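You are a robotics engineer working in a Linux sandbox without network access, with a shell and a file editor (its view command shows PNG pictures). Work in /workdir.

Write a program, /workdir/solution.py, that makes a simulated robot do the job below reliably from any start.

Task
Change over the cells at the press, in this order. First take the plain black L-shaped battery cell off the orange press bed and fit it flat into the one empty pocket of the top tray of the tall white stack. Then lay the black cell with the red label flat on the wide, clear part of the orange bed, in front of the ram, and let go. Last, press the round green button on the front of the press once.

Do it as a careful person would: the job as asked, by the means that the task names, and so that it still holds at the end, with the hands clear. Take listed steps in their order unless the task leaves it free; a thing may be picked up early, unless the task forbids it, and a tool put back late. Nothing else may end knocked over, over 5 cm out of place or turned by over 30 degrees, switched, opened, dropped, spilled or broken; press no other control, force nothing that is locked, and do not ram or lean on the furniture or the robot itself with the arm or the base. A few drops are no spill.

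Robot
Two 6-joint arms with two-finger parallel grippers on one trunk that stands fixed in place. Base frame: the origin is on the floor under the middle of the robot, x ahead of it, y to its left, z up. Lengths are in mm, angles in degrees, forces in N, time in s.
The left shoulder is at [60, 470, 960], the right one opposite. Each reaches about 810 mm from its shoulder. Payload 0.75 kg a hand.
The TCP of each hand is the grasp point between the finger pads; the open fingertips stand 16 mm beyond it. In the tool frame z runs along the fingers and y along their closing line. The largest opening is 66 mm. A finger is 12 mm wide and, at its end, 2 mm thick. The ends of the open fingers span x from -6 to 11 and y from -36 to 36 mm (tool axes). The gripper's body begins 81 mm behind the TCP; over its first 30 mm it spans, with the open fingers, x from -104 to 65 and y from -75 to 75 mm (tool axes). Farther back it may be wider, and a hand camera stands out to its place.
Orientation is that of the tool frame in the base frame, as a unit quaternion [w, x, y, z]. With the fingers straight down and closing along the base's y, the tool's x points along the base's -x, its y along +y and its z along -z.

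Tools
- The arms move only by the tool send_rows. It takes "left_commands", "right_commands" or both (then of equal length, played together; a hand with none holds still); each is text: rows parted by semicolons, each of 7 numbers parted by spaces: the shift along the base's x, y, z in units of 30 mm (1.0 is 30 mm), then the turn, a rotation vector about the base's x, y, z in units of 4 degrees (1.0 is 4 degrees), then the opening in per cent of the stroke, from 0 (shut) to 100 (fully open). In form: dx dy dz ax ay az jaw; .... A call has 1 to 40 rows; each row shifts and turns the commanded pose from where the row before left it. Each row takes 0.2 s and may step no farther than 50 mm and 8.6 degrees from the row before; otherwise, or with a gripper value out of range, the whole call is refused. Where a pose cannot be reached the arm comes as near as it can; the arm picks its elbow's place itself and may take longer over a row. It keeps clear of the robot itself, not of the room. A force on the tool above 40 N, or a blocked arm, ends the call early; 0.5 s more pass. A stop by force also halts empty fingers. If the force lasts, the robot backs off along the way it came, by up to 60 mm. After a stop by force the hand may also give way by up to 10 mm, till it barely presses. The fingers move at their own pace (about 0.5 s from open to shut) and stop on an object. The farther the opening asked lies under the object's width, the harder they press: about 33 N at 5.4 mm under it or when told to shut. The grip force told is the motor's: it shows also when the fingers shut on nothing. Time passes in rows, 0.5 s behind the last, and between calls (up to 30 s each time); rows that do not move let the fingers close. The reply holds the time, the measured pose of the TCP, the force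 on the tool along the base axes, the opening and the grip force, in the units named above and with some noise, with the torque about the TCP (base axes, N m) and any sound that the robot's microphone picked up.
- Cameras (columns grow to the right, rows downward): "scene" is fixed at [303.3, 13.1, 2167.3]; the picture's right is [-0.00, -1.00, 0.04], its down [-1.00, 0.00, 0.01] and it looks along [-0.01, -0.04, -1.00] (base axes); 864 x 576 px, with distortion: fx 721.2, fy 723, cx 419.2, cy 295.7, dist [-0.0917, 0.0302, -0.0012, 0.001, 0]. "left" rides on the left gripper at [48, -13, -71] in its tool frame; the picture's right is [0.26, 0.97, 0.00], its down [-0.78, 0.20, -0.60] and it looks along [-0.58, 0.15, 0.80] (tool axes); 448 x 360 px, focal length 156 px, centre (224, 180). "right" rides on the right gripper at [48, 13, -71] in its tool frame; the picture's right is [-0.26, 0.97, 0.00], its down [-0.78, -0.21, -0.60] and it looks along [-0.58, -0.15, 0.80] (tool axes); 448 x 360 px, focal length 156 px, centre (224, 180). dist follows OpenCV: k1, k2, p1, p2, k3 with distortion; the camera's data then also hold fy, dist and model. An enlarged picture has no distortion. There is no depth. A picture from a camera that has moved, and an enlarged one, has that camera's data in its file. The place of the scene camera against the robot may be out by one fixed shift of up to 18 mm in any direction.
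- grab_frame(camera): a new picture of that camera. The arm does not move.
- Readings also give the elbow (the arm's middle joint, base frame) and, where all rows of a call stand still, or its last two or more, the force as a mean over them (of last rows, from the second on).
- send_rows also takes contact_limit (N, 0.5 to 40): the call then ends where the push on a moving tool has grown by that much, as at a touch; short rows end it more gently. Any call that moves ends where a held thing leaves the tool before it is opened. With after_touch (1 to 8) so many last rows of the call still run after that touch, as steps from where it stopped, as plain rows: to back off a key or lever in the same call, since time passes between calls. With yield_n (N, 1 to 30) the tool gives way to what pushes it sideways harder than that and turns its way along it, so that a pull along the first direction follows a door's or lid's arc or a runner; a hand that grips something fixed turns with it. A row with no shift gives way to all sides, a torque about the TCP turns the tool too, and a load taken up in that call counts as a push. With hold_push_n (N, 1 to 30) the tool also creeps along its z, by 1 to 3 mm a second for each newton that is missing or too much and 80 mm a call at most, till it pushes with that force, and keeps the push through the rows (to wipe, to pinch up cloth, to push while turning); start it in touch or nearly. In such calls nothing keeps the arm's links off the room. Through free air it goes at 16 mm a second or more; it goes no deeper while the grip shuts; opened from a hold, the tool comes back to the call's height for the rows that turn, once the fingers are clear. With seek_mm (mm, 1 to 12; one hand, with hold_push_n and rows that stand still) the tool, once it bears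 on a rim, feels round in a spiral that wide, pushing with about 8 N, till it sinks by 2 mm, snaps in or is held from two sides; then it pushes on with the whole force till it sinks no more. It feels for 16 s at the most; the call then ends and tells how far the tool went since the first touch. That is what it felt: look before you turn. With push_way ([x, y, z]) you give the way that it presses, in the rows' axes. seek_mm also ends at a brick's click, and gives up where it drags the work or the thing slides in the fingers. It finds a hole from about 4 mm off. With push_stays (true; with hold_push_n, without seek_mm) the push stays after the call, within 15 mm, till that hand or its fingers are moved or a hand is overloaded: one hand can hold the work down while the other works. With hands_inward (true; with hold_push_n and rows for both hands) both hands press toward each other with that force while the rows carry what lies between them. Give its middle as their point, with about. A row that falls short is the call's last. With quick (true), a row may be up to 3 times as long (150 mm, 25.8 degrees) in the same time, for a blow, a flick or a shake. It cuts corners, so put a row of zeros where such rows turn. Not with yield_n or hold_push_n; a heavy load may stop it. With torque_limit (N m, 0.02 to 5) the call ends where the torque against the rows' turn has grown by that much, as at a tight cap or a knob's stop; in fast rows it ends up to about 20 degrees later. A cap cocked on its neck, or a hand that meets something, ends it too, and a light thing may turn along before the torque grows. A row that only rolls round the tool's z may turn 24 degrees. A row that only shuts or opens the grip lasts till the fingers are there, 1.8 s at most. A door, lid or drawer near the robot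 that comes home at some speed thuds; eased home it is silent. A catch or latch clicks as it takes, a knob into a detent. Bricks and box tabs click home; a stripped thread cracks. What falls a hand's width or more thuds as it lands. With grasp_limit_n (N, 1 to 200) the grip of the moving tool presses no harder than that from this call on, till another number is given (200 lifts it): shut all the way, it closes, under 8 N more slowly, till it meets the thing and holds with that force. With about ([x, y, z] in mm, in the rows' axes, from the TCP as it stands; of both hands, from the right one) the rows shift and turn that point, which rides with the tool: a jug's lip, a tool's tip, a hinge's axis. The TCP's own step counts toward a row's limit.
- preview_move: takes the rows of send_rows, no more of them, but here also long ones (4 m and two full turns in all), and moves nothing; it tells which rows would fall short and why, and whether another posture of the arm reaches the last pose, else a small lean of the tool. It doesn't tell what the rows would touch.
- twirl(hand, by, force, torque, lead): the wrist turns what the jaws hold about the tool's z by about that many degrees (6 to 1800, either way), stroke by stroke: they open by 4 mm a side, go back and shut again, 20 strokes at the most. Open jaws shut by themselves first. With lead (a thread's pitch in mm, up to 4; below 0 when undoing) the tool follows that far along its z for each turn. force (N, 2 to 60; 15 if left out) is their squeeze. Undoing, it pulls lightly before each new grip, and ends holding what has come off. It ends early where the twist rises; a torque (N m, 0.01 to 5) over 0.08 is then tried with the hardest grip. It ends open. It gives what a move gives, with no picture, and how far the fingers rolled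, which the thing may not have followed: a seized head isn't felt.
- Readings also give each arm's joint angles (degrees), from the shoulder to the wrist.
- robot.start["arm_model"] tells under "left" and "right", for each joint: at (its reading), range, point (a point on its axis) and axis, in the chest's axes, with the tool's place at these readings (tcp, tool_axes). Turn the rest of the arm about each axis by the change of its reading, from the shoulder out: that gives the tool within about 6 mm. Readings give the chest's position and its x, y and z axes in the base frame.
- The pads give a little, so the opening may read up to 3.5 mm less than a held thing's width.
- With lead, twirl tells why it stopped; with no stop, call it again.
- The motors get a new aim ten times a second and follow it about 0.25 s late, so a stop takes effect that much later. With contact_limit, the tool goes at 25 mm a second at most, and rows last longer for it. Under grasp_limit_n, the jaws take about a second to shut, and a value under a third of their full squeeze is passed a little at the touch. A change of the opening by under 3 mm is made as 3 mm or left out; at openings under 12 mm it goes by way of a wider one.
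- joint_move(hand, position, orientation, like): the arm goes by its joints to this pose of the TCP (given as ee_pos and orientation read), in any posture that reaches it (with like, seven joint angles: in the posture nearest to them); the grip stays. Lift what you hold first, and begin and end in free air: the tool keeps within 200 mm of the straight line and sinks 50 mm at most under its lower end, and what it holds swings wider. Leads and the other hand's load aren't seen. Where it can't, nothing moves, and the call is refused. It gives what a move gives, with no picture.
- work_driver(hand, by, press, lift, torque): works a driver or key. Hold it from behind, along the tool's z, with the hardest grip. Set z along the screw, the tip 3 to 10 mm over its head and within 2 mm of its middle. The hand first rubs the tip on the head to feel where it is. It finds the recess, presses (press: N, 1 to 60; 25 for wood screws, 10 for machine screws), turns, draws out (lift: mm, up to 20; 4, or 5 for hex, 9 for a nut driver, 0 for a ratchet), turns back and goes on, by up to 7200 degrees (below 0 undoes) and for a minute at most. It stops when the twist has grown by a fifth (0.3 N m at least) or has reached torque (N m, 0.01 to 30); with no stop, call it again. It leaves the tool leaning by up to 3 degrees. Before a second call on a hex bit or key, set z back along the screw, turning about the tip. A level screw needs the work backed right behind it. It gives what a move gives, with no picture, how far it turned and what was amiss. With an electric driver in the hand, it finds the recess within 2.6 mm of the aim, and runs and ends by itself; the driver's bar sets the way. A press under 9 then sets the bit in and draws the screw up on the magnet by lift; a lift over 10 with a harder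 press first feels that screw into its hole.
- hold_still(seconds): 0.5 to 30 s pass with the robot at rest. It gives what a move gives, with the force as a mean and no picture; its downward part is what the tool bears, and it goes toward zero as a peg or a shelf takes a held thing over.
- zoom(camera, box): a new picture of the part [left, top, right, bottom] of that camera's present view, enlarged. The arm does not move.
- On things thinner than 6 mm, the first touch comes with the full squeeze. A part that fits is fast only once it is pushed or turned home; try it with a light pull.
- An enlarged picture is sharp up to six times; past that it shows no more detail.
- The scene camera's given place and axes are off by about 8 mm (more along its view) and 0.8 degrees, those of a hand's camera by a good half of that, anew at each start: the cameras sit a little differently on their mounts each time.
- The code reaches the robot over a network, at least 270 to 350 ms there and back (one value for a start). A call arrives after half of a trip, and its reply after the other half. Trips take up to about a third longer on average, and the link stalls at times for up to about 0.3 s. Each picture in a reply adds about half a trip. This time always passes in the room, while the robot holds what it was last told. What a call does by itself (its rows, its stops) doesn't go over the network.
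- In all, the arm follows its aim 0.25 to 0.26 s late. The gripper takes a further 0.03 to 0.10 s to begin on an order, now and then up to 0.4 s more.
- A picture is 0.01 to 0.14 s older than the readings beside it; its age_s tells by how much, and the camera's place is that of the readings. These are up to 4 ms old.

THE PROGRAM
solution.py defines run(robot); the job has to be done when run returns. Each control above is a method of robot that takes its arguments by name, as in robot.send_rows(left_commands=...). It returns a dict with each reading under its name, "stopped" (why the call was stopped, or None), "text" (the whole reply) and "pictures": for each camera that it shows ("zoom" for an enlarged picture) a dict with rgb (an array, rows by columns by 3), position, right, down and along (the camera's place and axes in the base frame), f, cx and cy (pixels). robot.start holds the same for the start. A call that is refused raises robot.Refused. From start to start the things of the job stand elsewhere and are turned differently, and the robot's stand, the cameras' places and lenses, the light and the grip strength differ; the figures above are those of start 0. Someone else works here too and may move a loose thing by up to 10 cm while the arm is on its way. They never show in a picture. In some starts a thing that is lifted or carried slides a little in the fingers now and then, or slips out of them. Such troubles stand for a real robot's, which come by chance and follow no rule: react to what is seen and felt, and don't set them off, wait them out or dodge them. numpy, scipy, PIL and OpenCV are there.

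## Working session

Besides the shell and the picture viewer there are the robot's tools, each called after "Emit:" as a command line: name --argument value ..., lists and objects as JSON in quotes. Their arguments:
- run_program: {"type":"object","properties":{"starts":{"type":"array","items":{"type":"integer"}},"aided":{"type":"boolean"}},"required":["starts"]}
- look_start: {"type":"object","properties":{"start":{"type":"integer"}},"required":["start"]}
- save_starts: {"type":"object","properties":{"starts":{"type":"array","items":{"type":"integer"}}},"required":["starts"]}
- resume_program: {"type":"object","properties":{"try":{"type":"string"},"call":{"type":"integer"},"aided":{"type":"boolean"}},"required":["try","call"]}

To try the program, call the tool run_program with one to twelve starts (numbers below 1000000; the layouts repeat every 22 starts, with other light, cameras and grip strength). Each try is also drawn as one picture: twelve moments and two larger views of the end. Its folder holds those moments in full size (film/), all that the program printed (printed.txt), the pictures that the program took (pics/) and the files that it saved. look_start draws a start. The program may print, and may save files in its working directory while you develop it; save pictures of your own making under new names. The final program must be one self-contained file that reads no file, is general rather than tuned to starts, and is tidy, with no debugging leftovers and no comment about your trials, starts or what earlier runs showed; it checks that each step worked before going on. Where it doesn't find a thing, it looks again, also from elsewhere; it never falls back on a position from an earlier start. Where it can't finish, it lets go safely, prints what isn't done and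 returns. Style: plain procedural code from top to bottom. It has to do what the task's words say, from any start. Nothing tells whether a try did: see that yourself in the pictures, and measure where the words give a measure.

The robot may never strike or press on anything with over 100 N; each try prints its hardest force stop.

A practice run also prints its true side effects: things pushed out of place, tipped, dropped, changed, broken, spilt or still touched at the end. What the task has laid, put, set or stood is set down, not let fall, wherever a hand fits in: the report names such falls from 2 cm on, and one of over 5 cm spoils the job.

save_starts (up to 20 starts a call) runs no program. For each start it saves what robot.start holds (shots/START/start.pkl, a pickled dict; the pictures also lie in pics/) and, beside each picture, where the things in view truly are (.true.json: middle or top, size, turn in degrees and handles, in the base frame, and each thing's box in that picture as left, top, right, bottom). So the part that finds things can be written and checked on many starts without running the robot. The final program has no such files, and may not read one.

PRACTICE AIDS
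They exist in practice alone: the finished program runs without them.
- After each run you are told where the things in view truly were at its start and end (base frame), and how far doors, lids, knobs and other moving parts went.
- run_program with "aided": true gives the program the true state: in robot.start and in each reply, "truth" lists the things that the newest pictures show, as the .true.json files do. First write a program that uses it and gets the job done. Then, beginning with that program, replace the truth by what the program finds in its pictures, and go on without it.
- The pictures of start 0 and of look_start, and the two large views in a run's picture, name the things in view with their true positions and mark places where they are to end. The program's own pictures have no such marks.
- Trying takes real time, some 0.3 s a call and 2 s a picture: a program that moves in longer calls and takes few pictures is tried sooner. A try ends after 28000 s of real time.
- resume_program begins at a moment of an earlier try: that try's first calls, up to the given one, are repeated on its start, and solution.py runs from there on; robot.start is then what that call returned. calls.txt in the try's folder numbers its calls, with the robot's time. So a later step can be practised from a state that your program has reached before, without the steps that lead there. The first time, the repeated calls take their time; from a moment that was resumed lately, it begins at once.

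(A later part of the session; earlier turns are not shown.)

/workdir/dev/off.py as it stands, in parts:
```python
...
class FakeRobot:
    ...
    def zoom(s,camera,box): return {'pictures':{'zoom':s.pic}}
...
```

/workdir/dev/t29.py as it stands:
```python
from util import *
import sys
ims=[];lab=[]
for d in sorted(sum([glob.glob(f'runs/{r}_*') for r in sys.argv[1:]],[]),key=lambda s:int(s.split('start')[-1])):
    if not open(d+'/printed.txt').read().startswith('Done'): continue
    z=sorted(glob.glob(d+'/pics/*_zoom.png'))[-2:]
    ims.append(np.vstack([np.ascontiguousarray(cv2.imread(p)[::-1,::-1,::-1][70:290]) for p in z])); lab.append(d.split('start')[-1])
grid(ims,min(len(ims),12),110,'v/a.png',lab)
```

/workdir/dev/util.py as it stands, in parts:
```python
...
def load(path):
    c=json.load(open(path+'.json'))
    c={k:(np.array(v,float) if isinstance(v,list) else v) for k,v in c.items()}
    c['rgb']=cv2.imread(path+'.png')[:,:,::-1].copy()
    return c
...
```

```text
truly, at the end (base frame, mm): battery cell middle [429.0, 250.0, 862.0], turned -89.0 degrees; top tray middle right pocket top [430.0, 251.0, 860.0], turned -89.0 degrees; red-flagged battery cell middle [426.0, 48.0, 877.0], turned -90.0 degrees; orange press bed top [425.0, 48.0, 875.0], turned -90.0 degrees; green press button middle [368.0, -60.0, 836.0], slid to -0.0 (shut 0.0, open 3.0); battery cell middle [328.0, 372.0, 862.0], turned -88.0 degrees; battery cell middle [427.0, 375.0, 862.0], turned -88.0 degrees; cell tabs middle [365.0, 343.0, 863.0], turned to 17.4 degrees (shut 0.0, open 20.0); cell tabs middle [465.0, 345.0, 863.0], turned to 17.4 degrees (shut 0.0, open 20.0); cell tray middle [428.0, 313.0, 861.0], turned -89.0 degrees; battery cell middle [525.0, 377.0,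 862.0], turned -89.0 degrees; cell tray middle [428.0, 313.0, 852.0], turned -88.0 degrees; cell tray middle [427.0, 313.0, 842.0], turned -88.0 degrees; cell tray middle [426.0, 313.0, 833.0], turned -89.0 degrees; cell tray middle [426.0, 313.0, 823.0], turned -89.0 degrees; digital caliper middle [393.0, -390.0, 763.0], turned -167.0 degrees
truly, parts that move: green press button slides from 0 (shut) to 3 (open) mm: -0 at the start, -0 to 3 on the way, -0 at the end; cell tabs turns from 0 (shut) to 20 (open) degrees: 12.7 at the start, 12.7 to 12.7 on the way, 12.7 at the end; cell tabs turns from 0 (shut) to 20 (open) degrees: 18 at the start, 18 to 18 on the way, 18 at the end; press ram slides from 0 (shut) to 10 (open) mm: 0 at the start, 0 to 0 on the way, 0 at the end; cell tabs turns from 0 (shut) to 20 (open) degrees: 17.4 at the start, 17.4 to 17.4 on the way, 17.4 at the end; cell tabs turns from 0 (shut) to 20 (open) degrees: 17.4 at the start, 17.4 to 17.4 on the way, 17.4 at the end; cell tabs turns from 0 (shut) to 20 (open) degrees: 16.5 at the start, 16.5 to 16.5 on the way, 16.5 at the end; press power switch turns from -22 (shut) to 22 (open) degrees: 22 at the start, 22 to 22 on the way, 22 at the end
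Done.

start 66: the program ran to its end; ended at 218 s after 87 calls; force stops 0; side effects: none; picture: runs/040_start66/film.png
truly, at the start (base frame, mm): battery cell middle [430.0, 11.0, 877.0], turned -44.0 degrees; top tray middle right pocket top [429.0, 201.0, 860.0], turned -89.0 degrees; red-flagged battery cell middle [390.0, -340.0, 762.0], turned -90.0 degrees; orange press bed top [425.0, -2.0, 875.0], turned -90.0 degrees; green press button middle [368.0, -110.0, 836.0], slid to -0.0 (shut 0.0, open 3.0); cell tabs middle [368.0, 169.0, 863.0], turned to 12.7 degrees (shut 0.0, open 20.0); battery cell middle [330.0, 199.0, 862.0], turned -89.0 degrees; cell tabs middle [478.0, 16.0, 878.0], turned to 18.0 degrees (shut 0.0, open 20.0); press ram middle [529.0, -50.0, 931.0], slid to 0.0 (shut 0.0, open 10.0); cell tray middle [426.0, 263.0, 861.0], turned -89.0 degrees; cell tabs middle [364.0, 293.0, 863.0], turned to 17.4 degrees (shut 0.0, open 20.0); cell tray middle [426.0, 263.0, 852.0], turned -89.0 degrees; battery cell middle [528.0, 203.0, 862.0], turned -89.0 degrees; cell tray middle [426.0, 263.0, 842.0], turned -89.0 degrees; cell tray middle [426.0, 263.0, 833.0], turned -89.0 degrees; battery cell middle [327.0, 322.0, 862.0], turned -89.0 degrees
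truly, at the end (base frame, mm): battery cell middle [428.0, 203.0, 862.0], turned -89.0 degrees; top tray middle right pocket top [430.0, 201.0, 860.0], turned -89.0 degrees; red-flagged battery cell middle [424.0, -4.0, 877.0], turned -90.0 degrees; orange press bed top [425.0, -2.0, 875.0], turned -90.0 degrees; green press button middle [368.0, -110.0, 836.0], slid to -0.0 (shut 0.0, open 3.0); battery cell middle [327.0, 323.0, 862.0], turned -89.0 degrees; battery cell middle [426.0, 325.0, 862.0], turned -88.0 degrees; digital caliper middle [393.0, -440.0, 763.0], turned -167.0 degrees; cell tabs middle [365.0, 293.0, 863.0], turned to 17.4 degrees (shut 0.0, open 20.0); caliper thumb wheel middle [439.0, -434.0, 766.0], turned to 38.2 degrees (shut 0.0, open 360.0); cell tabs middle [464.0, 296.0, 863.0], turned to 17.3 degrees (shut 0.0, open 20.0); caliper slider middle [483.0, -436.0, 769.0], slid to 4.0 (shut 0.0, open 190.0); battery cell middle [525.0, 327.0, 862.0], turned -89.0 degrees; cell tray middle [427.0, 263.0, 861.0], turned -89.0 degrees; cell tray middle [427.0, 263.0, 852.0], turned -88.0 degrees; cell tray middle [426.0, 263.0, 842.0], turned -89.0 degrees
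truly, parts that move: green press button slides from 0 (shut) to 3 (open) mm: -0 at the start, -0 to 3 on the way, -0 at the end; cell tabs turns from 0 (shut) to 20 (open) degrees: 12.7 at the start, 12.7 to 12.7 on the way, 12.7 at the end; cell tabs turns from 0 (shut) to 20 (open) degrees: 18 at the start, 18 to 18 on the way, 18 at the end; press ram slides from 0 (shut) to 10 (open) mm: 0 at the start, 0 to 0 on the way, 0 at the end; cell tabs turns from 0 (shut) to 20 (open) degrees: 17.4 at the start, 17.4 to 17.4 on the way, 17.4 at the end; cell tabs turns from 0 (shut) to 20 (open) degrees: 17.4 at the start, 17.4 to 17.4 on the way, 17.4 at the end; press power switch turns from -22 (shut) to 22 (open) degrees: 22 at the start, 22 to 22 on the way, 22 at the end; caliper slider slides from 0 (shut) to 190 (open) mm: 4 at the start, 4 to 4 on the way, 4 at the end
Done.

start 67: the program ran to its end; ended at 277 s after 125 calls; force stops 0; side effects: none; picture: runs/040_start67/film.png
truly, at the start (base frame, mm): battery cell middle [433.0, 13.0, 877.0], turned -1.0 degrees; top tray middle right pocket top [429.0, 201.0, 860.0], turned -89.0 degrees; red-flagged battery cell middle [390.0, -340.0, 762.0], turned -90.0 degrees; orange press bed top [425.0, -2.0, 875.0], turned -90.0 degrees; green press button middle [368.0, -110.0, 836.0], slid to -0.0 (shut 0.0, open 3.0); cell tabs middle [368.0, 169.0, 863.0], turned to 12.7 degrees (shut 0.0, open 20.0); battery cell middle [330.0, 199.0, 862.0], turned -89.0 degrees; cell tabs middle [464.0, 50.0, 878.0], turned to 18.0 degrees (shut 0.0, open 20.0); cell tabs middle [364.0, 293.0, 863.0], turned to 17.4 degrees (shut 0.0, open 20.0); press ram middle [529.0, -50.0, 931.0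], slid to 0.0 (shut 0.0, open 10.0); cell tray middle [426.0, 263.0, 861.0], turned -89.0 degrees; cell tray middle [426.0, 263.0, 852.0], turned -89.0 degrees; cell tray middle [426.0, 263.0, 842.0], turned -89.0 degrees; press power switch middle [348.0, -120.0, 789.0], turned to 22.0 degrees (shut -22.0, open 22.0); battery cell middle [327.0, 322.0, 862.0], turned -89.0 degrees; battery cell middle [528.0, 203.0, 862.0], turned -89.0 degrees
truly, at the end (base frame, mm): battery cell middle [429.0, 200.0, 862.0], turned -89.0 degrees; top tray middle right pocket top [430.0, 199.0, 860.0], turned -89.0 degrees; red-flagged battery cell middle [423.0, -4.0, 877.0], turned -90.0 degrees; orange press bed top [425.0, -2.0, 875.0], turned -90.0 degrees; green press button middle [368.0, -110.0, 836.0], slid to -0.0 (shut 0.0, open 3.0); battery cell middle [327.0, 321.0, 862.0], turned -89.0 degrees; battery cell middle [426.0, 323.0, 862.0], turned -88.0 degrees; cell tabs middle [364.0, 291.0, 863.0], turned to 17.2 degrees (shut 0.0, open 20.0); digital caliper middle [393.0, -440.0, 763.0], turned -167.0 degrees; cell tabs middle [463.0, 294.0, 863.0], turned to 17.2 degrees (shut 0.0, open 20.0); caliper thumb wheel middle [439.0, -434.0, 766.0], turned to 38.2 degrees (shut 0.0, open 360.0); battery cell middle [525.0, 326.0, 862.0], turned -88.0 degrees; cell tray middle [428.0, 261.0, 861.0], turned -89.0 degrees; caliper slider middle [483.0, -436.0, 769.0], slid to 4.0 (shut 0.0, open 190.0); cell tray middle [427.0, 261.0, 852.0], turned -89.0 degrees; cell tray middle [427.0, 262.0, 842.0], turned -88.0 degrees
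truly, parts that move: green press button slides from 0 (shut) to 3 (open) mm: -0 at the start, -0 to 3 on the way, -0 at the end; cell tabs turns from 0 (shut) to 20 (open) degrees: 12.7 at the start, 12.7 to 12.7 on the way, 12.7 at the end; cell tabs turns from 0 (shut) to 20 (open) degrees: 18 at the start, 18 to 18 on the way, 18 at the end; cell tabs turns from 0 (shut) to 20 (open) degrees: 17.4 at the start, 17.3 to 17.4 on the way, 17.3 at the end; press ram slides from 0 (shut) to 10 (open) mm: 0 at the start, 0 to 0 on the way, 0 at the end; press power switch turns from -22 (shut) to 22 (open) degrees: 22 at the start, 22 to 22 on the way, 22 at the end; cell tabs turns from 0 (shut) to 20 (open) degrees: -0 at the start, -0 to -0 on the way, -0 at the end; cell tabs turns from 0 (shut) to 20 (open) degrees: 17.4 at the start, 17.4 to 17.4 on the way, 17.4 at the end
Done.

start 68: the program ran to its end; ended at 310 s after 125 calls; force stops 0; side effects: none; picture: runs/040_start68/film.png
truly, at the start (base frame, mm): battery cell middle [411.0, 37.0, 877.0], turned 0.0 degrees; top tray middle right pocket top [429.0, 251.0, 860.0], turned -89.0 degrees; red-flagged battery cell middle [390.0, -290.0, 762.0], turned -90.0 degrees; orange press bed top [425.0, 48.0, 875.0], turned -90.0 degrees; green press button middle [368.0, -60.0, 836.0], slid to -0.0 (shut 0.0, open 3.0); cell tabs middle [442.0, 74.0, 878.0], turned to 18.0 degrees (shut 0.0, open 20.0); cell tabs middle [368.0, 219.0, 863.0], turned to 12.7 degrees (shut 0.0, open 20.0); battery cell middle [330.0, 249.0, 862.0], turned -89.0 degrees; counter reset button middle [371.0, -8.0, 836.0], slid to -0.0 (shut 0.0, open 2.0); press ram middle [529.0, 0.0, 931.0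], slid to 0.0 (shut 0.0, open 10.0); press power switch middle [348.0, -70.0, 789.0], turned to 22.0 degrees (shut -22.0, open 22.0); battery cell middle [527.0, 253.0, 862.0], turned -89.0 degrees; cell tray middle [426.0, 313.0, 861.0], turned -89.0 degrees; cell tray middle [426.0, 313.0, 852.0], turned -89.0 degrees; cell tabs middle [364.0, 343.0, 863.0], turned to 17.4 degrees (shut 0.0, open 20.0); cell tray middle [426.0, 313.0, 842.0], turned -89.0 degrees
truly, at the end (base frame, mm): battery cell middle [428.0, 251.0, 862.0], turned -89.0 degrees; top tray middle right pocket top [430.0, 251.0, 860.0], turned -89.0 degrees; red-flagged battery cell middle [426.0, 46.0, 877.0], turned -90.0 degrees; orange press bed top [425.0, 48.0, 875.0], turned -90.0 degrees; green press button middle [368.0, -60.0, 836.0], slid to -0.0 (shut 0.0, open 3.0); battery cell middle [328.0, 372.0, 862.0], turned -89.0 degrees; battery cell middle [426.0, 375.0, 862.0], turned -88.0 degrees; cell tabs middle [365.0, 342.0, 863.0], turned to 17.4 degrees (shut 0.0, open 20.0); cell tabs middle [464.0, 345.0, 863.0], turned to 17.4 degrees (shut 0.0, open 20.0); cell tray middle [427.0, 313.0, 861.0], turned -89.0 degrees; cell tray middle [428.0, 312.0, 852.0], turned -88.0 degrees; battery cell middle [526.0, 377.0, 862.0], turned -89.0 degrees; cell tray middle [427.0, 313.0, 842.0], turned -88.0 degrees; cell tray middle [426.0, 313.0, 833.0], turned -89.0 degrees; cell tray middle [426.0, 313.0, 823.0], turned -89.0 degrees; cell tray middle [426.0, 313.0, 814.0], turned -89.0 degrees
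truly, parts that move: green press button slides from 0 (shut) to 3 (open) mm: -0 at the start, -0 to 3 on the way, -0 at the end; cell tabs turns from 0 (shut) to 20 (open) degrees: 18 at the start, 18 to 18 on the way, 18 at the end; cell tabs turns from 0 (shut) to 20 (open) degrees: 12.7 at the start, 12.7 to 12.7 on the way, 12.7 at the end; counter reset button slides from 0 (shut) to 2 (open) mm: -0 at the start, -0 to -0 on the way, -0 at the end; press ram slides from 0 (shut) to 10 (open) mm: 0 at the start, 0 to 0 on the way, 0 at the end; press power switch turns from -22 (shut) to 22 (open) degrees: 22 at the start, 22 to 22 on the way, 22 at the end; cell tabs turns from 0 (shut) to 20 (open) degrees: 17.4 at the start, 17.4 to 17.4 on the way, 17.4 at the end; cell tabs turns from 0 (shut) to 20 (open) degrees: 17.4 at the start, 17.4 to 17.4 on the way, 17.4 at the end
Done.

start 69: the program ran to its end; ended at 227 s after 87 calls; force stops 0; side effects: none; picture: runs/040_start69/film.png
truly, at the start (base frame, mm): battery cell middle [422.0, 44.0, 877.0], turned -15.0 degrees; top tray middle right pocket top [429.0, 251.0, 860.0], turned -89.0 degrees; red-flagged battery cell middle [390.0, -290.0, 762.0], turned -90.0 degrees; orange press bed top [425.0, 48.0, 875.0], turned -90.0 degrees; green press button middle [368.0, -60.0, 836.0], slid to -0.0 (shut 0.0, open 3.0); cell tabs middle [368.0, 219.0, 863.0], turned to 12.7 degrees (shut 0.0, open 20.0); battery cell middle [330.0, 249.0, 862.0], turned -89.0 degrees; cell tabs middle [461.0, 72.0, 878.0], turned to 18.0 degrees (shut 0.0, open 20.0); counter reset button middle [371.0, -8.0, 836.0], slid to -0.0 (shut 0.0, open 2.0); press ram middle [529.0, 0.0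, 931.0], slid to 0.0 (shut 0.0, open 10.0); cell tray middle [426.0, 313.0, 861.0], turned -89.0 degrees; cell tabs middle [364.0, 343.0, 863.0], turned to 17.4 degrees (shut 0.0, open 20.0); cell tray middle [426.0, 313.0, 852.0], turned -89.0 degrees; battery cell middle [528.0, 253.0, 862.0], turned -89.0 degrees; cell tray middle [426.0, 313.0, 842.0], turned -89.0 degrees; battery cell middle [327.0, 372.0, 862.0], turned -89.0 degrees
truly, at the end (base frame, mm): battery cell middle [428.0, 252.0, 862.0], turned -89.0 degrees; top tray middle right pocket top [429.0, 251.0, 860.0], turned -89.0 degrees; red-flagged battery cell middle [423.0, 48.0, 877.0], turned -90.0 degrees; orange press bed top [425.0, 48.0, 875.0], turned -90.0 degrees; green press button middle [368.0, -60.0, 836.0], slid to -0.0 (shut 0.0, open 3.0); battery cell middle [327.0, 373.0, 862.0], turned -89.0 degrees; battery cell middle [426.0, 375.0, 862.0], turned -89.0 degrees; cell tabs middle [365.0, 343.0, 863.0], turned to 17.3 degrees (shut 0.0, open 20.0); cell tabs middle [463.0, 345.0, 863.0], turned to 17.3 degrees (shut 0.0, open 20.0); battery cell middle [524.0, 377.0, 862.0], turned -89.0 degrees; cell tray middle [426.0, 313.0, 861.0], turned -89.0 degrees; cell tray middle [427.0, 312.0, 852.0], turned -88.0 degrees; digital caliper middle [393.0, -390.0, 763.0], turned -167.0 degrees; cell tray middle [426.0, 313.0, 842.0], turned -89.0 degrees; cell tray middle [426.0, 312.0, 833.0], turned -89.0 degrees; caliper thumb wheel middle [439.0, -384.0, 766.0], turned to 38.2 degrees (shut 0.0, open 360.0)
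truly, parts that move: green press button slides from 0 (shut) to 3 (open) mm: -0 at the start, -0 to 2.5 on the way, -0 at the end; cell tabs turns from 0 (shut) to 20 (open) degrees: 12.7 at the start, 12.7 to 12.7 on the way, 12.7 at the end; cell tabs turns from 0 (shut) to 20 (open) degrees: 18 at the start, 18 to 18 on the way, 18 at the end; counter reset button slides from 0 (shut) to 2 (open) mm: -0 at the start, -0 to -0 on the way, -0 at the end; press ram slides from 0 (shut) to 10 (open) mm: 0 at the start, 0 to 0 on the way, 0 at the end; cell tabs turns from 0 (shut) to 20 (open) degrees: 17.4 at the start, 17.4 to 17.4 on the way, 17.4 at the end; cell tabs turns from 0 (shut) to 20 (open) degrees: 17.4 at the start, 17.3 to 17.4 on the way, 17.3 at the end; press power switch turns from -22 (shut) to 22 (open) degrees: 22 at the start, 22 to 22 on the way, 22 at the end
Done.

start 70: the program ran to its end; ended at 215 s after 85 calls; force stops 0; side effects: none; picture: runs/040_start70/film.png
truly, at the start (base frame, mm): battery cell middle [424.0, 65.0, 877.0], turned -49.0 degrees; top tray middle right pocket top [429.0, 251.0, 860.0], turned -89.0 degrees; red-flagged battery cell middle [390.0, -290.0, 762.0], turned -90.0 degrees; orange press bed top [425.0, 48.0, 875.0], turned -90.0 degrees; green press button middle [368.0, -60.0, 836.0], slid to -0.0 (shut 0.0, open 3.0); battery cell middle [330.0, 249.0, 862.0], turned -89.0 degrees; cell tabs middle [368.0, 219.0, 863.0], turned to 12.7 degrees (shut 0.0, open 20.0); press ram middle [529.0, 0.0, 931.0], slid to 0.0 (shut 0.0, open 10.0); press power switch middle [348.0, -70.0, 789.0], turned to 22.0 degrees (shut -22.0, open 22.0); cell tabs middle [472.0, 66.0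, 878.0], turned to 18.0 degrees (shut 0.0, open 20.0); cell tabs middle [427.0, -321.0, 762.0], turned to -0.0 degrees (shut 0.0, open 20.0); caliper thumb wheel middle [439.0, -384.0, 766.0], turned to 38.2 degrees (shut 0.0, open 360.0); cell tabs middle [364.0, 343.0, 863.0], turned to 17.4 degrees (shut 0.0, open 20.0); digital caliper middle [393.0, -390.0, 763.0], turned -167.0 degrees; cell tray middle [426.0, 313.0, 861.0], turned -89.0 degrees; battery cell middle [327.0, 372.0, 862.0], turned -89.0 degrees
truly, at the end (base frame, mm): battery cell middle [429.0, 251.0, 862.0], turned -89.0 degrees; top tray middle right pocket top [430.0, 251.0, 860.0], turned -89.0 degrees; red-flagged battery cell middle [427.0, 46.0, 877.0], turned -90.0 degrees; orange press bed top [425.0, 48.0, 875.0], turned -90.0 degrees; green press button middle [368.0, -60.0, 836.0], slid to -0.0 (shut 0.0, open 3.0); battery cell middle [327.0, 373.0, 862.0], turned -89.0 degrees; cell tabs middle [365.0, 343.0, 863.0], turned to 17.4 degrees (shut 0.0, open 20.0); battery cell middle [426.0, 375.0, 862.0], turned -89.0 degrees; cell tabs middle [464.0, 345.0, 863.0], turned to 17.3 degrees (shut 0.0, open 20.0); cell tray middle [428.0, 313.0, 861.0], turned -89.0 degrees; cell tray middle [428.0, 313.0, 852.0], turned -88.0 degrees; cell tray middle [427.0, 313.0, 842.0], turned -88.0 degrees; battery cell middle [525.0, 377.0, 862.0], turned -89.0 degrees; cell tray middle [426.0, 313.0, 833.0], turned -89.0 degrees; cell tray middle [426.0, 313.0, 823.0], turned -89.0 degrees; battery cell middle [333.0, 249.0, 862.0], turned -88.0 degrees
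truly, parts that move: green press button slides from 0 (shut) to 3 (open) mm: -0 at the start, -0 to 3 on the way, -0 at the end; cell tabs turns from 0 (shut) to 20 (open) degrees: 12.7 at the start, 12.7 to 12.7 on the way, 12.7 at the end; press ram slides from 0 (shut) to 10 (open) mm: 0 at the start, 0 to 0 on the way, 0 at the end; press power switch turns from -22 (shut) to 22 (open) degrees: 22 at the start, 22 to 22 on the way, 22 at the end; cell tabs turns from 0 (shut) to 20 (open) degrees: 18 at the start, 18 to 18 on the way, 18 at the end; cell tabs turns from 0 (shut) to 20 (open) degrees: -0 at the start, -0 to -0 on the way, -0 at the end; caliper thumb wheel turns from 0 (shut) to 360 (open) degrees: 38.2 at the start, 38.2 to 38.2 on the way, 38.2 at the end; cell tabs turns from 0 (shut) to 20 (open) degrees: 17.4 at the start, 17.4 to 17.4 on the way, 17.4 at the end
Done.

start 71: the program ran to its end; ended at 210 s after 84 calls; force stops 0; side effects: none; picture: runs/040_start71/film.png
truly, at the start (base frame, mm): battery cell middle [431.0, 56.0, 877.0], turned -85.0 degrees; top tray middle right pocket top [429.0, 251.0, 860.0], turned -89.0 degrees; red-flagged battery cell middle [391.0, -263.0, 762.0], turned -179.0 degrees; orange press bed top [425.0, 48.0, 875.0], turned -90.0 degrees; green press button middle [368.0, -60.0, 836.0], slid to -0.0 (shut 0.0, open 3.0); cell tabs middle [368.0, 219.0, 863.0], turned to 12.7 degrees (shut 0.0, open 20.0); battery cell middle [330.0, 249.0, 862.0], turned -89.0 degrees; cell tabs middle [471.0, 29.0, 878.0], turned to 18.0 degrees (shut 0.0, open 20.0); press ram middle [529.0, 0.0, 931.0], slid to 0.0 (shut 0.0, open 10.0); press power switch middle [348.0,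 -70.0, 789.0], turned to 22.0 degrees (shut -22.0, open 22.0); cell tabs middle [364.0, 343.0, 863.0], turned to 17.4 degrees (shut 0.0, open 20.0); cell tray middle [426.0, 313.0, 861.0], turned -89.0 degrees; battery cell middle [327.0, 372.0, 862.0], turned -89.0 degrees; cell tray middle [426.0, 313.0, 852.0], turned -89.0 degrees; cell tray middle [426.0, 313.0, 842.0], turned -89.0 degrees; battery cell middle [528.0, 253.0, 862.0], turned -89.0 degrees
truly, at the end (base frame, mm): battery cell middle [429.0, 250.0, 862.0], turned -89.0 degrees; top tray middle right pocket top [431.0, 250.0, 860.0], turned -89.0 degrees; red-flagged battery cell middle [425.0, 45.0, 877.0], turned -90.0 degrees; orange press bed top [425.0, 48.0, 875.0], turned -90.0 degrees; green press button middle [368.0, -60.0, 836.0], slid to -0.0 (shut 0.0, open 3.0); battery cell middle [328.0, 372.0, 862.0], turned -89.0 degrees; battery cell middle [426.0, 375.0, 862.0], turned -88.0 degrees; cell tabs middle [366.0, 342.0, 863.0], turned to 17.4 degrees (shut 0.0, open 20.0); cell tabs middle [464.0, 345.0, 863.0], turned to 17.4 degrees (shut 0.0, open 20.0); cell tray middle [428.0, 312.0, 861.0], turned -89.0 degrees; battery cell middle [525.0, 377.0, 862.0], turned -89.0 degrees; cell tray middle [428.0, 312.0, 852.0], turned -88.0 degrees; cell tray middle [426.0, 313.0, 842.0], turned -89.0 degrees; digital caliper middle [393.0, -390.0, 763.0], turned -167.0 degrees; cell tray middle [426.0, 313.0, 833.0], turned -89.0 degrees; cell tray middle [426.0, 313.0, 823.0], turned -89.0 degrees
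truly, parts that move: green press button slides from 0 (shut) to 3 (open) mm: -0 at the start, -0 to 3 on the way, -0 at the end; cell tabs turns from 0 (shut) to 20 (open) degrees: 12.7 at the start, 12.7 to 12.7 on the way, 12.7 at the end; cell tabs turns from 0 (shut) to 20 (open) degrees: 18 at the start, 18 to 18 on the way, 18 at the end; press ram slides from 0 (shut) to 10 (open) mm: 0 at the start, 0 to 0 on the way, 0 at the end; press power switch turns from -22 (shut) to 22 (open) degrees: 22 at the start, 22 to 22 on the way, 22 at the end; cell tabs turns from 0 (shut) to 20 (open) degrees: 17.4 at the start, 17.4 to 17.4 on the way, 17.4 at the end; cell tabs turns from 0 (shut) to 20 (open) degrees: 17.4 at the start, 17.4 to 17.4 on the way, 17.4 at the end; cell tabs turns from 0 (shut) to 20 (open) degrees: 16.5 at the start, 16.5 to 16.5 on the way, 16.5 at the end
Done.

start 72: the program ran to its end; ended at 217 s after 83 calls; force stops 0; side effects: none; picture: runs/040_start72/film.png
truly, at the start (base frame, mm): battery cell middle [413.0, 42.0, 877.0], turned -116.0 degrees; top tray middle right pocket top [429.0, 251.0, 860.0], turned -89.0 degrees; red-flagged battery cell middle [390.0, -290.0, 762.0], turned -90.0 degrees; orange press bed top [425.0, 48.0, 875.0], turned -90.0 degrees; green press button middle [368.0, -60.0, 836.0], slid to -0.0 (shut 0.0, open 3.0); battery cell middle [330.0, 249.0, 862.0], turned -89.0 degrees; cell tabs middle [368.0, 219.0, 863.0], turned to 12.7 degrees (shut 0.0, open 20.0); cell tabs middle [433.0, -2.0, 878.0], turned to 18.0 degrees (shut 0.0, open 20.0); press power switch middle [348.0, -70.0, 789.0], turned to 22.0 degrees (shut -22.0, open 22.0); press ram middle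 [529.0, 0.0, 931.0], slid to 0.0 (shut 0.0, open 10.0); cell tabs middle [364.0, 343.0, 863.0], turned to 17.4 degrees (shut 0.0, open 20.0); battery cell middle [327.0, 372.0, 862.0], turned -89.0 degrees; cell tray middle [426.0, 313.0, 861.0], turned -89.0 degrees; cell tray middle [426.0, 313.0, 852.0], turned -89.0 degrees; cell tabs middle [427.0, -321.0, 762.0], turned to -0.0 degrees (shut 0.0, open 20.0); cell tray middle [426.0, 313.0, 842.0], turned -89.0 degrees
truly, at the end (base frame, mm): battery cell middle [427.0, 252.0, 862.0], turned -89.0 degrees; top tray middle right pocket top [429.0, 251.0, 860.0], turned -89.0 degrees; red-flagged battery cell middle [424.0, 47.0, 877.0], turned -90.0 degrees; orange press bed top [425.0, 48.0, 875.0], turned -90.0 degrees; green press button middle [368.0, -60.0, 836.0], slid to -0.0 (shut 0.0, open 3.0); battery cell middle [327.0, 373.0, 862.0], turned -89.0 degrees; battery cell middle [425.0, 375.0, 862.0], turned -89.0 degrees; cell tabs middle [364.0, 343.0, 863.0], turned to 17.4 degrees (shut 0.0, open 20.0); cell tabs middle [463.0, 345.0, 863.0], turned to 17.4 degrees (shut 0.0, open 20.0); cell tray middle [427.0, 313.0, 861.0], turned -89.0 degrees; battery cell middle [525.0, 376.0, 862.0], turned -89.0 degrees; cell tray middle [427.0, 312.0, 852.0], turned -89.0 degrees; cell tray middle [426.0, 313.0, 842.0], turned -89.0 degrees; cell tray middle [426.0, 313.0, 833.0], turned -89.0 degrees; cell tray middle [426.0, 313.0, 823.0], turned -89.0 degrees; cell tray middle [426.0, 313.0, 814.0], turned -89.0 degrees
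truly, parts that move: green press button slides from 0 (shut) to 3 (open) mm: -0 at the start, -0 to 3 on the way, -0 at the end; cell tabs turns from 0 (shut) to 20 (open) degrees: 12.7 at the start, 12.7 to 12.7 on the way, 12.7 at the end; cell tabs turns from 0 (shut) to 20 (open) degrees: 18 at the start, 18 to 18 on the way, 18 at the end; press power switch turns from -22 (shut) to 22 (open) degrees: 22 at the start, 22 to 22 on the way, 22 at the end; press ram slides from 0 (shut) to 10 (open) mm: 0 at the start, 0 to 0 on the way, 0 at the end; cell tabs turns from 0 (shut) to 20 (open) degrees: 17.4 at the start, 17.4 to 17.4 on the way, 17.4 at the end; cell tabs turns from 0 (shut) to 20 (open) degrees: -0 at the start, -0 to -0 on the way, -0 at the end; cell tabs turns from 0 (shut) to 20 (open) degrees: 17.4 at the start, 17.4 to 17.4 on the way, 17.4 at the end
Done.

start 73: the program ran to its end; ended at 208 s after 84 calls; force stops 0; side effects: none; picture: runs/040_start73/film.png
truly, at the start (base frame, mm): battery cell middle [418.0, 12.0, 877.0], turned -95.0 degrees; top tray middle right pocket top [429.0, 201.0, 860.0], turned -89.0 degrees; red-flagged battery cell middle [390.0, -340.0, 762.0], turned -90.0 degrees; orange press bed top [425.0, -2.0, 875.0], turned -90.0 degrees; green press button middle [368.0, -110.0, 836.0], slid to -0.0 (shut 0.0, open 3.0); battery cell middle [330.0, 199.0, 862.0], turned -89.0 degrees; cell tabs middle [368.0, 169.0, 863.0], turned to 12.7 degrees (shut 0.0, open 20.0); cell tabs middle [452.0, -22.0, 878.0], turned to 18.0 degrees (shut 0.0, open 20.0); cell tabs middle [364.0, 293.0, 863.0], turned to 17.4 degrees (shut 0.0, open 20.0); battery cell middle [327.0, 322.0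, 862.0], turned -89.0 degrees; cell tray middle [426.0, 263.0, 861.0], turned -89.0 degrees; press ram middle [529.0, -50.0, 931.0], slid to 0.0 (shut 0.0, open 10.0); cell tray middle [426.0, 263.0, 852.0], turned -89.0 degrees; cell tray middle [426.0, 263.0, 842.0], turned -89.0 degrees; cell tray middle [426.0, 263.0, 833.0], turned -89.0 degrees; battery cell middle [528.0, 203.0, 862.0], turned -89.0 degrees
truly, at the end (base frame, mm): battery cell middle [429.0, 201.0, 862.0], turned -89.0 degrees; top tray middle right pocket top [431.0, 201.0, 860.0], turned -89.0 degrees; red-flagged battery cell middle [426.0, -4.0, 877.0], turned -90.0 degrees; orange press bed top [425.0, -2.0, 875.0], turned -90.0 degrees; green press button middle [368.0, -110.0, 836.0], slid to -0.0 (shut 0.0, open 3.0); battery cell middle [327.0, 322.0, 862.0], turned -88.0 degrees; battery cell middle [427.0, 325.0, 862.0], turned -88.0 degrees; cell tabs middle [365.0, 293.0, 863.0], turned to 17.4 degrees (shut 0.0, open 20.0); digital caliper middle [393.0, -440.0, 763.0], turned -167.0 degrees; caliper thumb wheel middle [439.0, -434.0, 766.0], turned to 38.2 degrees (shut 0.0, open 360.0); cell tabs middle [465.0, 295.0, 863.0], turned to 17.4 degrees (shut 0.0, open 20.0); battery cell middle [526.0, 327.0, 862.0], turned -89.0 degrees; caliper slider middle [483.0, -436.0, 769.0], slid to 4.0 (shut 0.0, open 190.0); cell tray middle [428.0, 263.0, 861.0], turned -89.0 degrees; cell tray middle [428.0, 263.0, 852.0], turned -88.0 degrees; cell tray middle [426.0, 263.0, 842.0], turned -89.0 degrees
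truly, parts that move: green press button slides from 0 (shut) to 3 (open) mm: -0 at the start, -0 to 3 on the way, -0 at the end; cell tabs turns from 0 (shut) to 20 (open) degrees: 12.7 at the start, 12.7 to 12.7 on the way, 12.7 at the end; cell tabs turns from 0 (shut) to 20 (open) degrees: 18 at the start, 18 to 18 on the way, 18 at the end; cell tabs turns from 0 (shut) to 20 (open) degrees: 17.4 at the start, 17.4 to 17.4 on the way, 17.4 at the end; press ram slides from 0 (shut) to 10 (open) mm: 0 at the start, 0 to 0 on the way, 0 at the end; press power switch turns from -22 (shut) to 22 (open) degrees: 22 at the start, 22 to 22 on the way, 22 at the end; cell tabs turns from 0 (shut) to 20 (open) degrees: 17.4 at the start, 17.4 to 17.4 on the way, 17.4 at the end; caliper thumb wheel turns from 0 (shut) to 360 (open) degrees: 38.2 at the start, 38.2 to 38.2 on the way, 38.2 at the end
Done.
```

```bash
cd /workdir; python3 dev/t29.py 037 040; python3 dev/t26.py 040 | grep -E "SLIP|False"; for s in 62 69; do grep -E "measure_button|counter_changed|SOUND|rT" runs/040_start$s/trace.txt | tail -7 | cut -c1-170; done
```

```text
040_start62 54 r 180,22,0 w 34.6 f 33.0 z 3.1 put False SLIP row 19 dt 7.2 at [406, 22, 905]
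040_start62 72 r 180,22,0 w 34.9 f 33.5 z 0.3 pick False SLIP row 5 dt 2.0 at [400, -28, 912]
040_start64 62 r 180,28,0 w 35.1 f 23.0 z 4.1 pick False SLIP row 7 dt 2.4 at [380, -292, 800]
040_start64 77 r 180,28,-4.5 w 34.7 f 23.2 z 3.8 put False SLIP row 4 dt 4.5 at [378, -289, 886]
040_start67 83 r 180,8,0 w 35.0 f 32.8 z 2.1 pick False SLIP row 5 dt 2.2 at [376, -334, 795]
040_start68 57 r 180,22,0 w 34.9 f 30.1 z 3.5 put False SLIP row 7 dt 4.9 at [379, -273, 913]
040_start68 76 r 180,22,0 w 34.8 f 30.0 z 3.6 put False SLIP row 20 dt 7.5 at [418, 54, 896]
 91 move@215 rT [404.3 43.3 874.4 89.8 -0.3 -22. ] miss [ 0.5 -0.5 2. 0.2 0.1 0.2] w 34.9 e51 F [20. 22. -0.]
 99 measure_button [-12.5 -11.7 2. ] 1.00/45
101 measure_button [-0.2 0.8 -1.2] 1.00/45
103 measure_button [0.3 0. 0. ] 1.00/45
 SOUND 106 heard: click
106 move@245 rT [358.9 -76.9 819.3 -0. -50.6 0. ] miss [-5.6 1.8 -1.9 -0.3 0.1 0.2] w 0.0 e105 F [ -8. -11. 6.]
109 counter_changed True 1127 1149
 59 move@156 rT [ 369.4 -311.7 757.5 87.1 -3. -20.4] miss [ 0.9 0.3 3.8 0.4 -0.2 -0.5] w 48.3 e125 F [ 1. -0. 16.]
 68 move@174 rT [398.4 29.8 877.6 89.5 -0.2 -22.2] miss [-1.3 0.1 2.9 0.4 0. 0.2] w 34.8 e52 F [5. 4. 5.]
 76 measure_button [-11.6 -10.4 0.7] 1.00/45
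 78 measure_button [ 0.4 -0.3 0.2] 1.00/45
 SOUND 81 heard: click
 81 move@203 rT [352.8 -88.7 820.4 -0. -50.6 0. ] miss [-5. 2.7 -1.1 0.1 0.2 -0.1] w 0.0 e103 F [ -8. -14. 7.]
 84 counter_changed True 1141 1094
```

View /workdir/v/a.png

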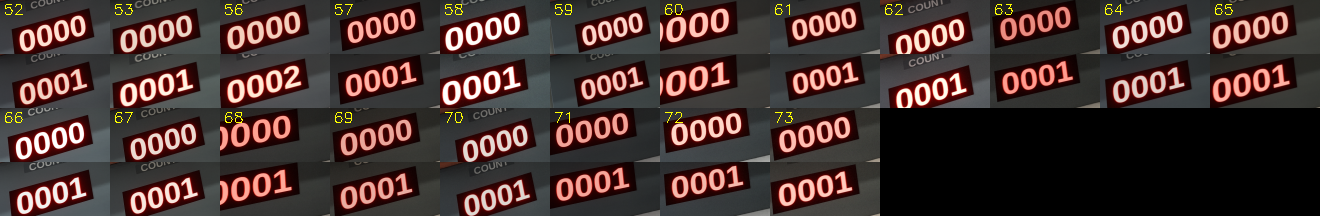

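```bash
cd /workdir; tail -14 runs/037_start56/calls.txt; echo; tail -14 runs/032_start47/calls.txt; echo; cat runs/035_start47/printed.txt | head -20; tail -5 runs/035_start47/calls.txt; tail -30 runs/035_start47/solution.py | cut -c1-160; ls runs/037_start56/pics | tail -8
```

```text
73 185.2 s send_rows
74 185.6 s zoom
75 187.8 s send_rows
76 188.1 s zoom
77 190.2 s send_rows
78 190.6 s zoom
79 198.0 s send_rows
80 206.8 s send_rows
81 208.9 s send_rows
82 209.2 s zoom
83 211.3 s send_rows
84 213.7 s send_rows
85 222.9 s send_rows
86 223.9 s send_rows

68 182.2 s send_rows
69 182.5 s zoom
70 184.7 s send_rows
71 185.1 s zoom
72 187.2 s send_rows
73 187.5 s zoom
74 193.5 s send_rows
75 202.0 s send_rows
76 204.0 s send_rows
77 204.3 s zoom
78 206.4 s send_rows
79 208.8 s send_rows
80 217.7 s send_rows
81 218.8 s send_rows

{'right_ee_pos': [349.5, -67.7, 835.6], 'right_contact_force': [-8.8, -13.5, 6.5], 'right_joint angles': [73.8, 36.6, 0.0, 102.8, -78.9, 57.6, 135.6]} ['heard: click']
71 185.1 s zoom
72 187.2 s send_rows
73 187.5 s zoom
74 193.5 s send_rows
75 193.8 s zoom
import numpy as np, cv2
def run(robot):
    s = robot.start
    print({k: s[k] for k in s if k.startswith('right_') and k in ('right_ee_pos', 'right_contact_force', 'right_joint angles')}, [l for l in s['text'].split('\n
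    p = robot.zoom(camera='right', box=[224, 40, 448, 220])['pictures']['zoom']['rgb']
    cv2.imwrite('held.png', p[::-1, ::-1, ::-1])
096_zoom.json
096_zoom.png
098_zoom.json
098_zoom.png
100_zoom.json
100_zoom.png
106_zoom.json
106_zoom.png
```

```bash
cd /workdir; cp runs/035_start47/solution.py solution.py; cat solution.py
```

```text
import numpy as np, cv2
def run(robot):
    s = robot.start
    print({k: s[k] for k in s if k.startswith('right_') and k in ('right_ee_pos', 'right_contact_force', 'right_joint angles')}, [l for l in s['text'].split('\n') if 'heard' in l])
    p = robot.zoom(camera='right', box=[224, 40, 448, 220])['pictures']['zoom']['rgb']
    cv2.imwrite('held.png', p[::-1, ::-1, ::-1])
```

Emit:
resume_program --try "037_start56" --call 79

```text
start 56: the program ran to its end; ended at 199 s after 1 calls; force stops 0; side effects: press start is still touched; picture: runs/041_start56/film.png
truly, at the start (base frame, mm): battery cell middle [424.0, 54.0, 877.0], turned 12.0 degrees; top tray middle right pocket top [429.0, 251.0, 860.0], turned -89.0 degrees; red-flagged battery cell middle [390.0, -290.0, 762.0], turned -90.0 degrees; orange press bed top [425.0, 48.0, 875.0], turned -90.0 degrees; green press button middle [368.0, -60.0, 836.0], slid to -0.0 (shut 0.0, open 3.0); battery cell middle [330.0, 249.0, 862.0], turned -89.0 degrees; cell tabs middle [368.0, 219.0, 863.0], turned to 12.7 degrees (shut 0.0, open 20.0); cell tabs middle [447.0, 96.0, 878.0], turned to 18.0 degrees (shut 0.0, open 20.0); press ram middle [529.0, 0.0, 931.0], slid to 0.0 (shut 0.0, open 10.0); press power switch middle [348.0, -70.0, 789.0], turned to 22.0 degrees (shut -22.0, open 22.0); cell tabs middle [427.0, -321.0, 762.0],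 turned to -0.0 degrees (shut 0.0, open 20.0); battery cell middle [327.0, 372.0, 862.0], turned -89.0 degrees; cell tray middle [426.0, 313.0, 861.0], turned -89.0 degrees; cell tray middle [426.0, 313.0, 852.0], turned -89.0 degrees; cell tray middle [426.0, 313.0, 842.0], turned -89.0 degrees; cell tray middle [426.0, 313.0, 833.0], turned -89.0 degrees
truly, at the end (base frame, mm): battery cell middle [429.0, 252.0, 862.0], turned -89.0 degrees; top tray middle right pocket top [430.0, 251.0, 860.0], turned -89.0 degrees; red-flagged battery cell middle [428.0, 45.0, 877.0], turned -90.0 degrees; orange press bed top [425.0, 48.0, 875.0], turned -90.0 degrees; green press button middle [371.0, -60.0, 836.0], slid to 3.0 (shut 0.0, open 3.0); press power switch middle [348.0, -70.0, 789.0], turned to 22.0 degrees (shut -22.0, open 22.0); counter reset button middle [371.0, -8.0, 836.0], slid to -0.0 (shut 0.0, open 2.0); cell tabs middle [465.0, 13.0, 876.0], turned to -0.2 degrees (shut 0.0, open 20.0); press ram middle [529.0, 0.0, 931.0], slid to 0.0 (shut 0.0, open 10.0); cell tabs middle [368.0, 219.0, 863.0], turned to 12.7 degrees (shut 0.0, open 20.0); battery cell middle [327.0, 373.0, 862.0], turned -89.0 degrees; battery cell middle [426.0, 375.0, 862.0], turned -89.0 degrees; battery cell middle [330.0, 249.0, 862.0], turned -89.0 degrees; cell tabs middle [466.0, 222.0, 863.0], turned to 17.1 degrees (shut 0.0, open 20.0); cell tabs middle [364.0, 343.0, 863.0], turned to 17.4 degrees (shut 0.0, open 20.0); cell tabs middle [463.0, 345.0, 863.0], turned to 17.4 degrees (shut 0.0, open 20.0)
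truly, parts that move: green press button slides from 0 (shut) to 3 (open) mm: -0 at the start, -0 to 3 on the way, 3 at the end; cell tabs turns from 0 (shut) to 20 (open) degrees: 12.7 at the start, 12.7 to 12.7 on the way, 12.7 at the end; cell tabs turns from 0 (shut) to 20 (open) degrees: 18 at the start, 18 to 18 on the way, 18 at the end; press ram slides from 0 (shut) to 10 (open) mm: 0 at the start, 0 to 0 on the way, 0 at the end; press power switch turns from -22 (shut) to 22 (open) degrees: 22 at the start, 22 to 22 on the way, 22 at the end; cell tabs turns from 0 (shut) to 20 (open) degrees: -0 at the start, -0 to -0 on the way, -0 at the end; cell tabs turns from 0 (shut) to 20 (open) degrees: 17.4 at the start, 17.4 to 17.4 on the way, 17.4 at the end; caliper thumb wheel turns from 0 (shut) to 360 (open) degrees: 38.2 at the start, 38.2 to 38.2 on the way, 38.2 at the end
{'right_ee_pos': [350.4, -45.6, 849.1], 'right_contact_force': [-10.0, -11.5, 7.5], 'right_joint angles': [75.3, 38.3, 0.0, 101.2, -86.6, 60.4, 131.5]} ['heard: click']
```

```bash
cd /workdir; python3 - <<'E'
import cv2,numpy as np
a=cv2.imread('runs/035_start47/held.png');b=cv2.imread('runs/041_start56/held.png')
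cv2.imwrite('v/a.png',np.hstack([cv2.resize(x,(500,400)) for x in (a,b)]))
E
```

```text
(no output)
```

View /workdir/v/a.png

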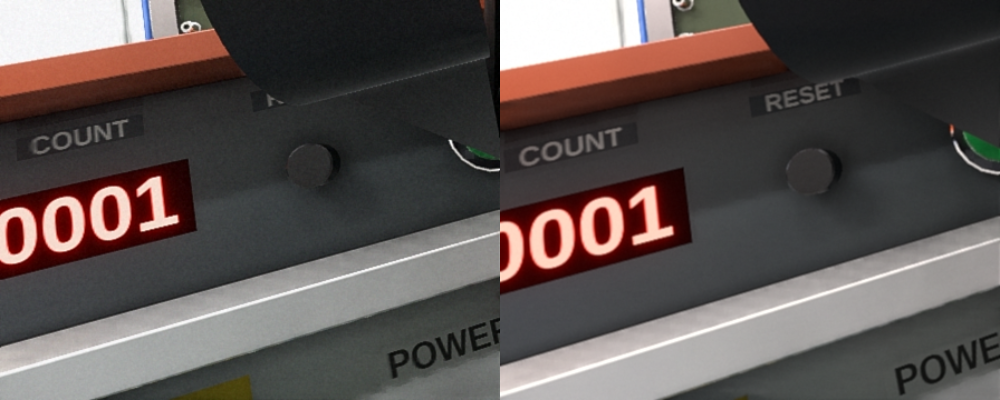

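```bash
cd /workdir; cat > dev/t32.py <<'E'
import pickle,glob,collections,numpy as np
for d in sorted(glob.glob('runs/036_*')):
    s,log=pickle.load(open(d+'/log.pkl','rb'))
    seq=[]
    for i,(n,k,o) in enumerate(log):
        if n!='send_rows': seq.append((i,'Z',0,'')); continue
        rows=np.array([[float(x) for x in r.split()] for r in list(k.values())[0].split(';')])
        h=[l for l in o['text'].split('\n') if 'heard' in l]
        seq.append((i,'in' if rows[:,0].sum()>0 else 'out',len(rows),' '.join(h)))
    c=collections.Counter((w,h) for i,w,n,h in seq if h)
    print(d,dict(c))
    shots=np.cumsum([w=='Z' for i,w,n,h in seq]); base=shots[-1]-13
    print('  out-clicks in block:',[(int(shots[i]-base),n) for i,w,n,h in seq if h and w=='out'])
    print('  odd in:',[(int(shots[i]-base),n,h) for i,w,n,h in seq if h and w=='in' and h!='heard: click'])
E
python3 dev/t32.py
```

```text
runs/036_start11 {('in', 'heard: click'): 213, ('in', 'heard: click, click'): 47}
  out-clicks in block: []
  odd in: [(0, 23, 'heard: click, click'), (3, 7, 'heard: click, click'), (3, 7, 'heard: click, click'), (3, 7, 'heard: click, click'), (3, 7, 'heard: click, click'), (3, 7, 'heard: click, click'), (3, 7, 'heard: click, click'), (3, 7, 'heard: click, click'), (3, 7, 'heard: click, click'), (3, 7, 'heard: click, click'), (3, 7, 'heard: click, click'), (3, 7, 'heard: click, click'), (4, 7, 'heard: click, click'), (4, 7, 'heard: click, click'), (4, 7, 'heard: click, click'), (4, 7, 'heard: click, click'), (4, 7, 'heard: click, click'), (4, 7, 'heard: click, click'), (4, 7, 'heard: click, click'), (4, 7, 'heard: click, click'), (4, 7, 'heard: click, click'), (4, 7, 'heard: click, click'), (5, 7, 'heard: click, click'), (5, 7, 'heard: click, click'), (5, 7, 'heard: click, click'),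 (5, 7, 'heard: click, click'), (5, 7, 'heard: click, click'), (5, 7, 'heard: click, click'), (5, 7, 'heard: click, click'), (5, 7, 'heard: click, click'), (5, 7, 'heard: click, click'), (5, 7, 'heard: click, click'), (5, 7, 'heard: click, click'), (5, 7, 'heard: click, click'), (6, 29, 'heard: click, click'), (8, 27, 'heard: click, click'), (10, 27, 'heard: click, click'), (10, 34, 'heard: click, click'), (11, 27, 'heard: click, click'), (11, 27, 'heard: click, click'), (12, 6, 'heard: click, click'), (12, 6, 'heard: click, click'), (12, 6, 'heard: click, click'), (12, 6, 'heard: click, click'), (12, 6, 'heard: click, click'), (12, 6, 'heard: click, click'), (12, 6, 'heard: click, click')]
runs/036_start21 {('in', 'heard: click'): 238, ('in', 'heard: click, click'): 22}
  out-clicks in block: []
  odd in: [(3, 7, 'heard: click, click'), (3, 7, 'heard: click, click'), (4, 7, 'heard: click, click'), (4, 7, 'heard: click, click'), (4, 7, 'heard: click, click'), (4, 7, 'heard: click, click'), (4, 7, 'heard: click, click'), (5, 7, 'heard: click, click'), (5, 7, 'heard: click, click'), (5, 7, 'heard: click, click'), (5, 7, 'heard: click, click'), (5, 7, 'heard: click, click'), (5, 7, 'heard: click, click'), (6, 27, 'heard: click, click'), (6, 33, 'heard: click, click'), (7, 27, 'heard: click, click'), (7, 28, 'heard: click, click'), (7, 27, 'heard: click, click'), (8, 30, 'heard: click, click'), (8, 37, 'heard: click, click'), (12, 6, 'heard: click, click'), (12, 6, 'heard: click, click')]
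runs/036_start45 {('in', 'heard: click'): 248, ('in', 'heard: click, click'): 12}
  out-clicks in block: []
  odd in: [(0, 29, 'heard: click, click'), (3, 7, 'heard: click, click'), (3, 7, 'heard: click, click'), (3, 7, 'heard: click, click'), (4, 7, 'heard: click, click'), (4, 7, 'heard: click, click'), (5, 7, 'heard: click, click'), (7, 29, 'heard: click, click'), (7, 32, 'heard: click, click'), (12, 6, 'heard: click, click'), (12, 6, 'heard: click, click'), (12, 6, 'heard: click, click')]
runs/036_start47 {('in', 'heard: click'): 225, ('in', 'heard: click, click'): 35, ('out', 'heard: click'): 1}
  out-clicks in block: [(0, 40)]
  odd in: [(0, 28, 'heard: click, click'), (1, 25, 'heard: click, click'), (1, 24, 'heard: click, click'), (3, 7, 'heard: click, click'), (3, 7, 'heard: click, click'), (3, 7, 'heard: click, click'), (3, 7, 'heard: click, click'), (3, 7, 'heard: click, click'), (3, 7, 'heard: click, click'), (4, 7, 'heard: click, click'), (4, 7, 'heard: click, click'), (4, 7, 'heard: click, click'), (4, 7, 'heard: click, click'), (5, 7, 'heard: click, click'), (5, 7, 'heard: click, click'), (5, 7, 'heard: click, click'), (5, 7, 'heard: click, click'), (5, 7, 'heard: click, click'), (5, 7, 'heard: click, click'), (5, 7, 'heard: click, click'), (5, 7, 'heard: click, click'), (5, 7, 'heard: click, click'), (5, 7, 'heard: click, click'), (5, 7, 'heard: click, click'), (6, 27, 'heard: click, click'), (7, 29, 'heard: click, click'), (8, 27, 'heard: click, click'), (8, 30, 'heard: click, click'), (10, 27, 'heard: click, click'), (10, 28, 'heard: click, click'), (11, 26, 'heard: click, click'), (12, 6, 'heard: click, click'), (12, 7, 'heard: click, click'), (12, 6, 'heard: click, click'), (12, 6, 'heard: click, click')]
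```

```bash
cd /workdir; cat > solution.py <<'E'
import numpy as np, cv2, pickle
def run(robot):
    S=[]
    def shot(tag):
        p = robot.zoom(camera='right', box=[224, 40, 448, 220])['pictures']['zoom']['rgb']
        S.append((tag,p[::-1, ::-1].copy()))
    def go(rows):
        r=robot.send_rows(right_commands=';'.join('%f 0 0 0 0 0 0'%(d/30) for d in rows))
        return r
    shot('held')
    r=robot.hold_still(seconds=20); shot('20s')
    out=[]
    for k in range(16):
        r=go([-1.0]); out.append((r['right_ee_pos'],r['right_contact_force'][0],'click' in r['text'])); shot('out%d'%(k+1))
    for k in range(16):
        r=go([1.0]); out.append((r['right_ee_pos'],r['right_contact_force'][0],'click' in r['text'])); shot('in%d'%(k+1))
    go([-30])
    pickle.dump((S,out),open('shots.pkl','wb'))
E
```

```text
(no output)
```

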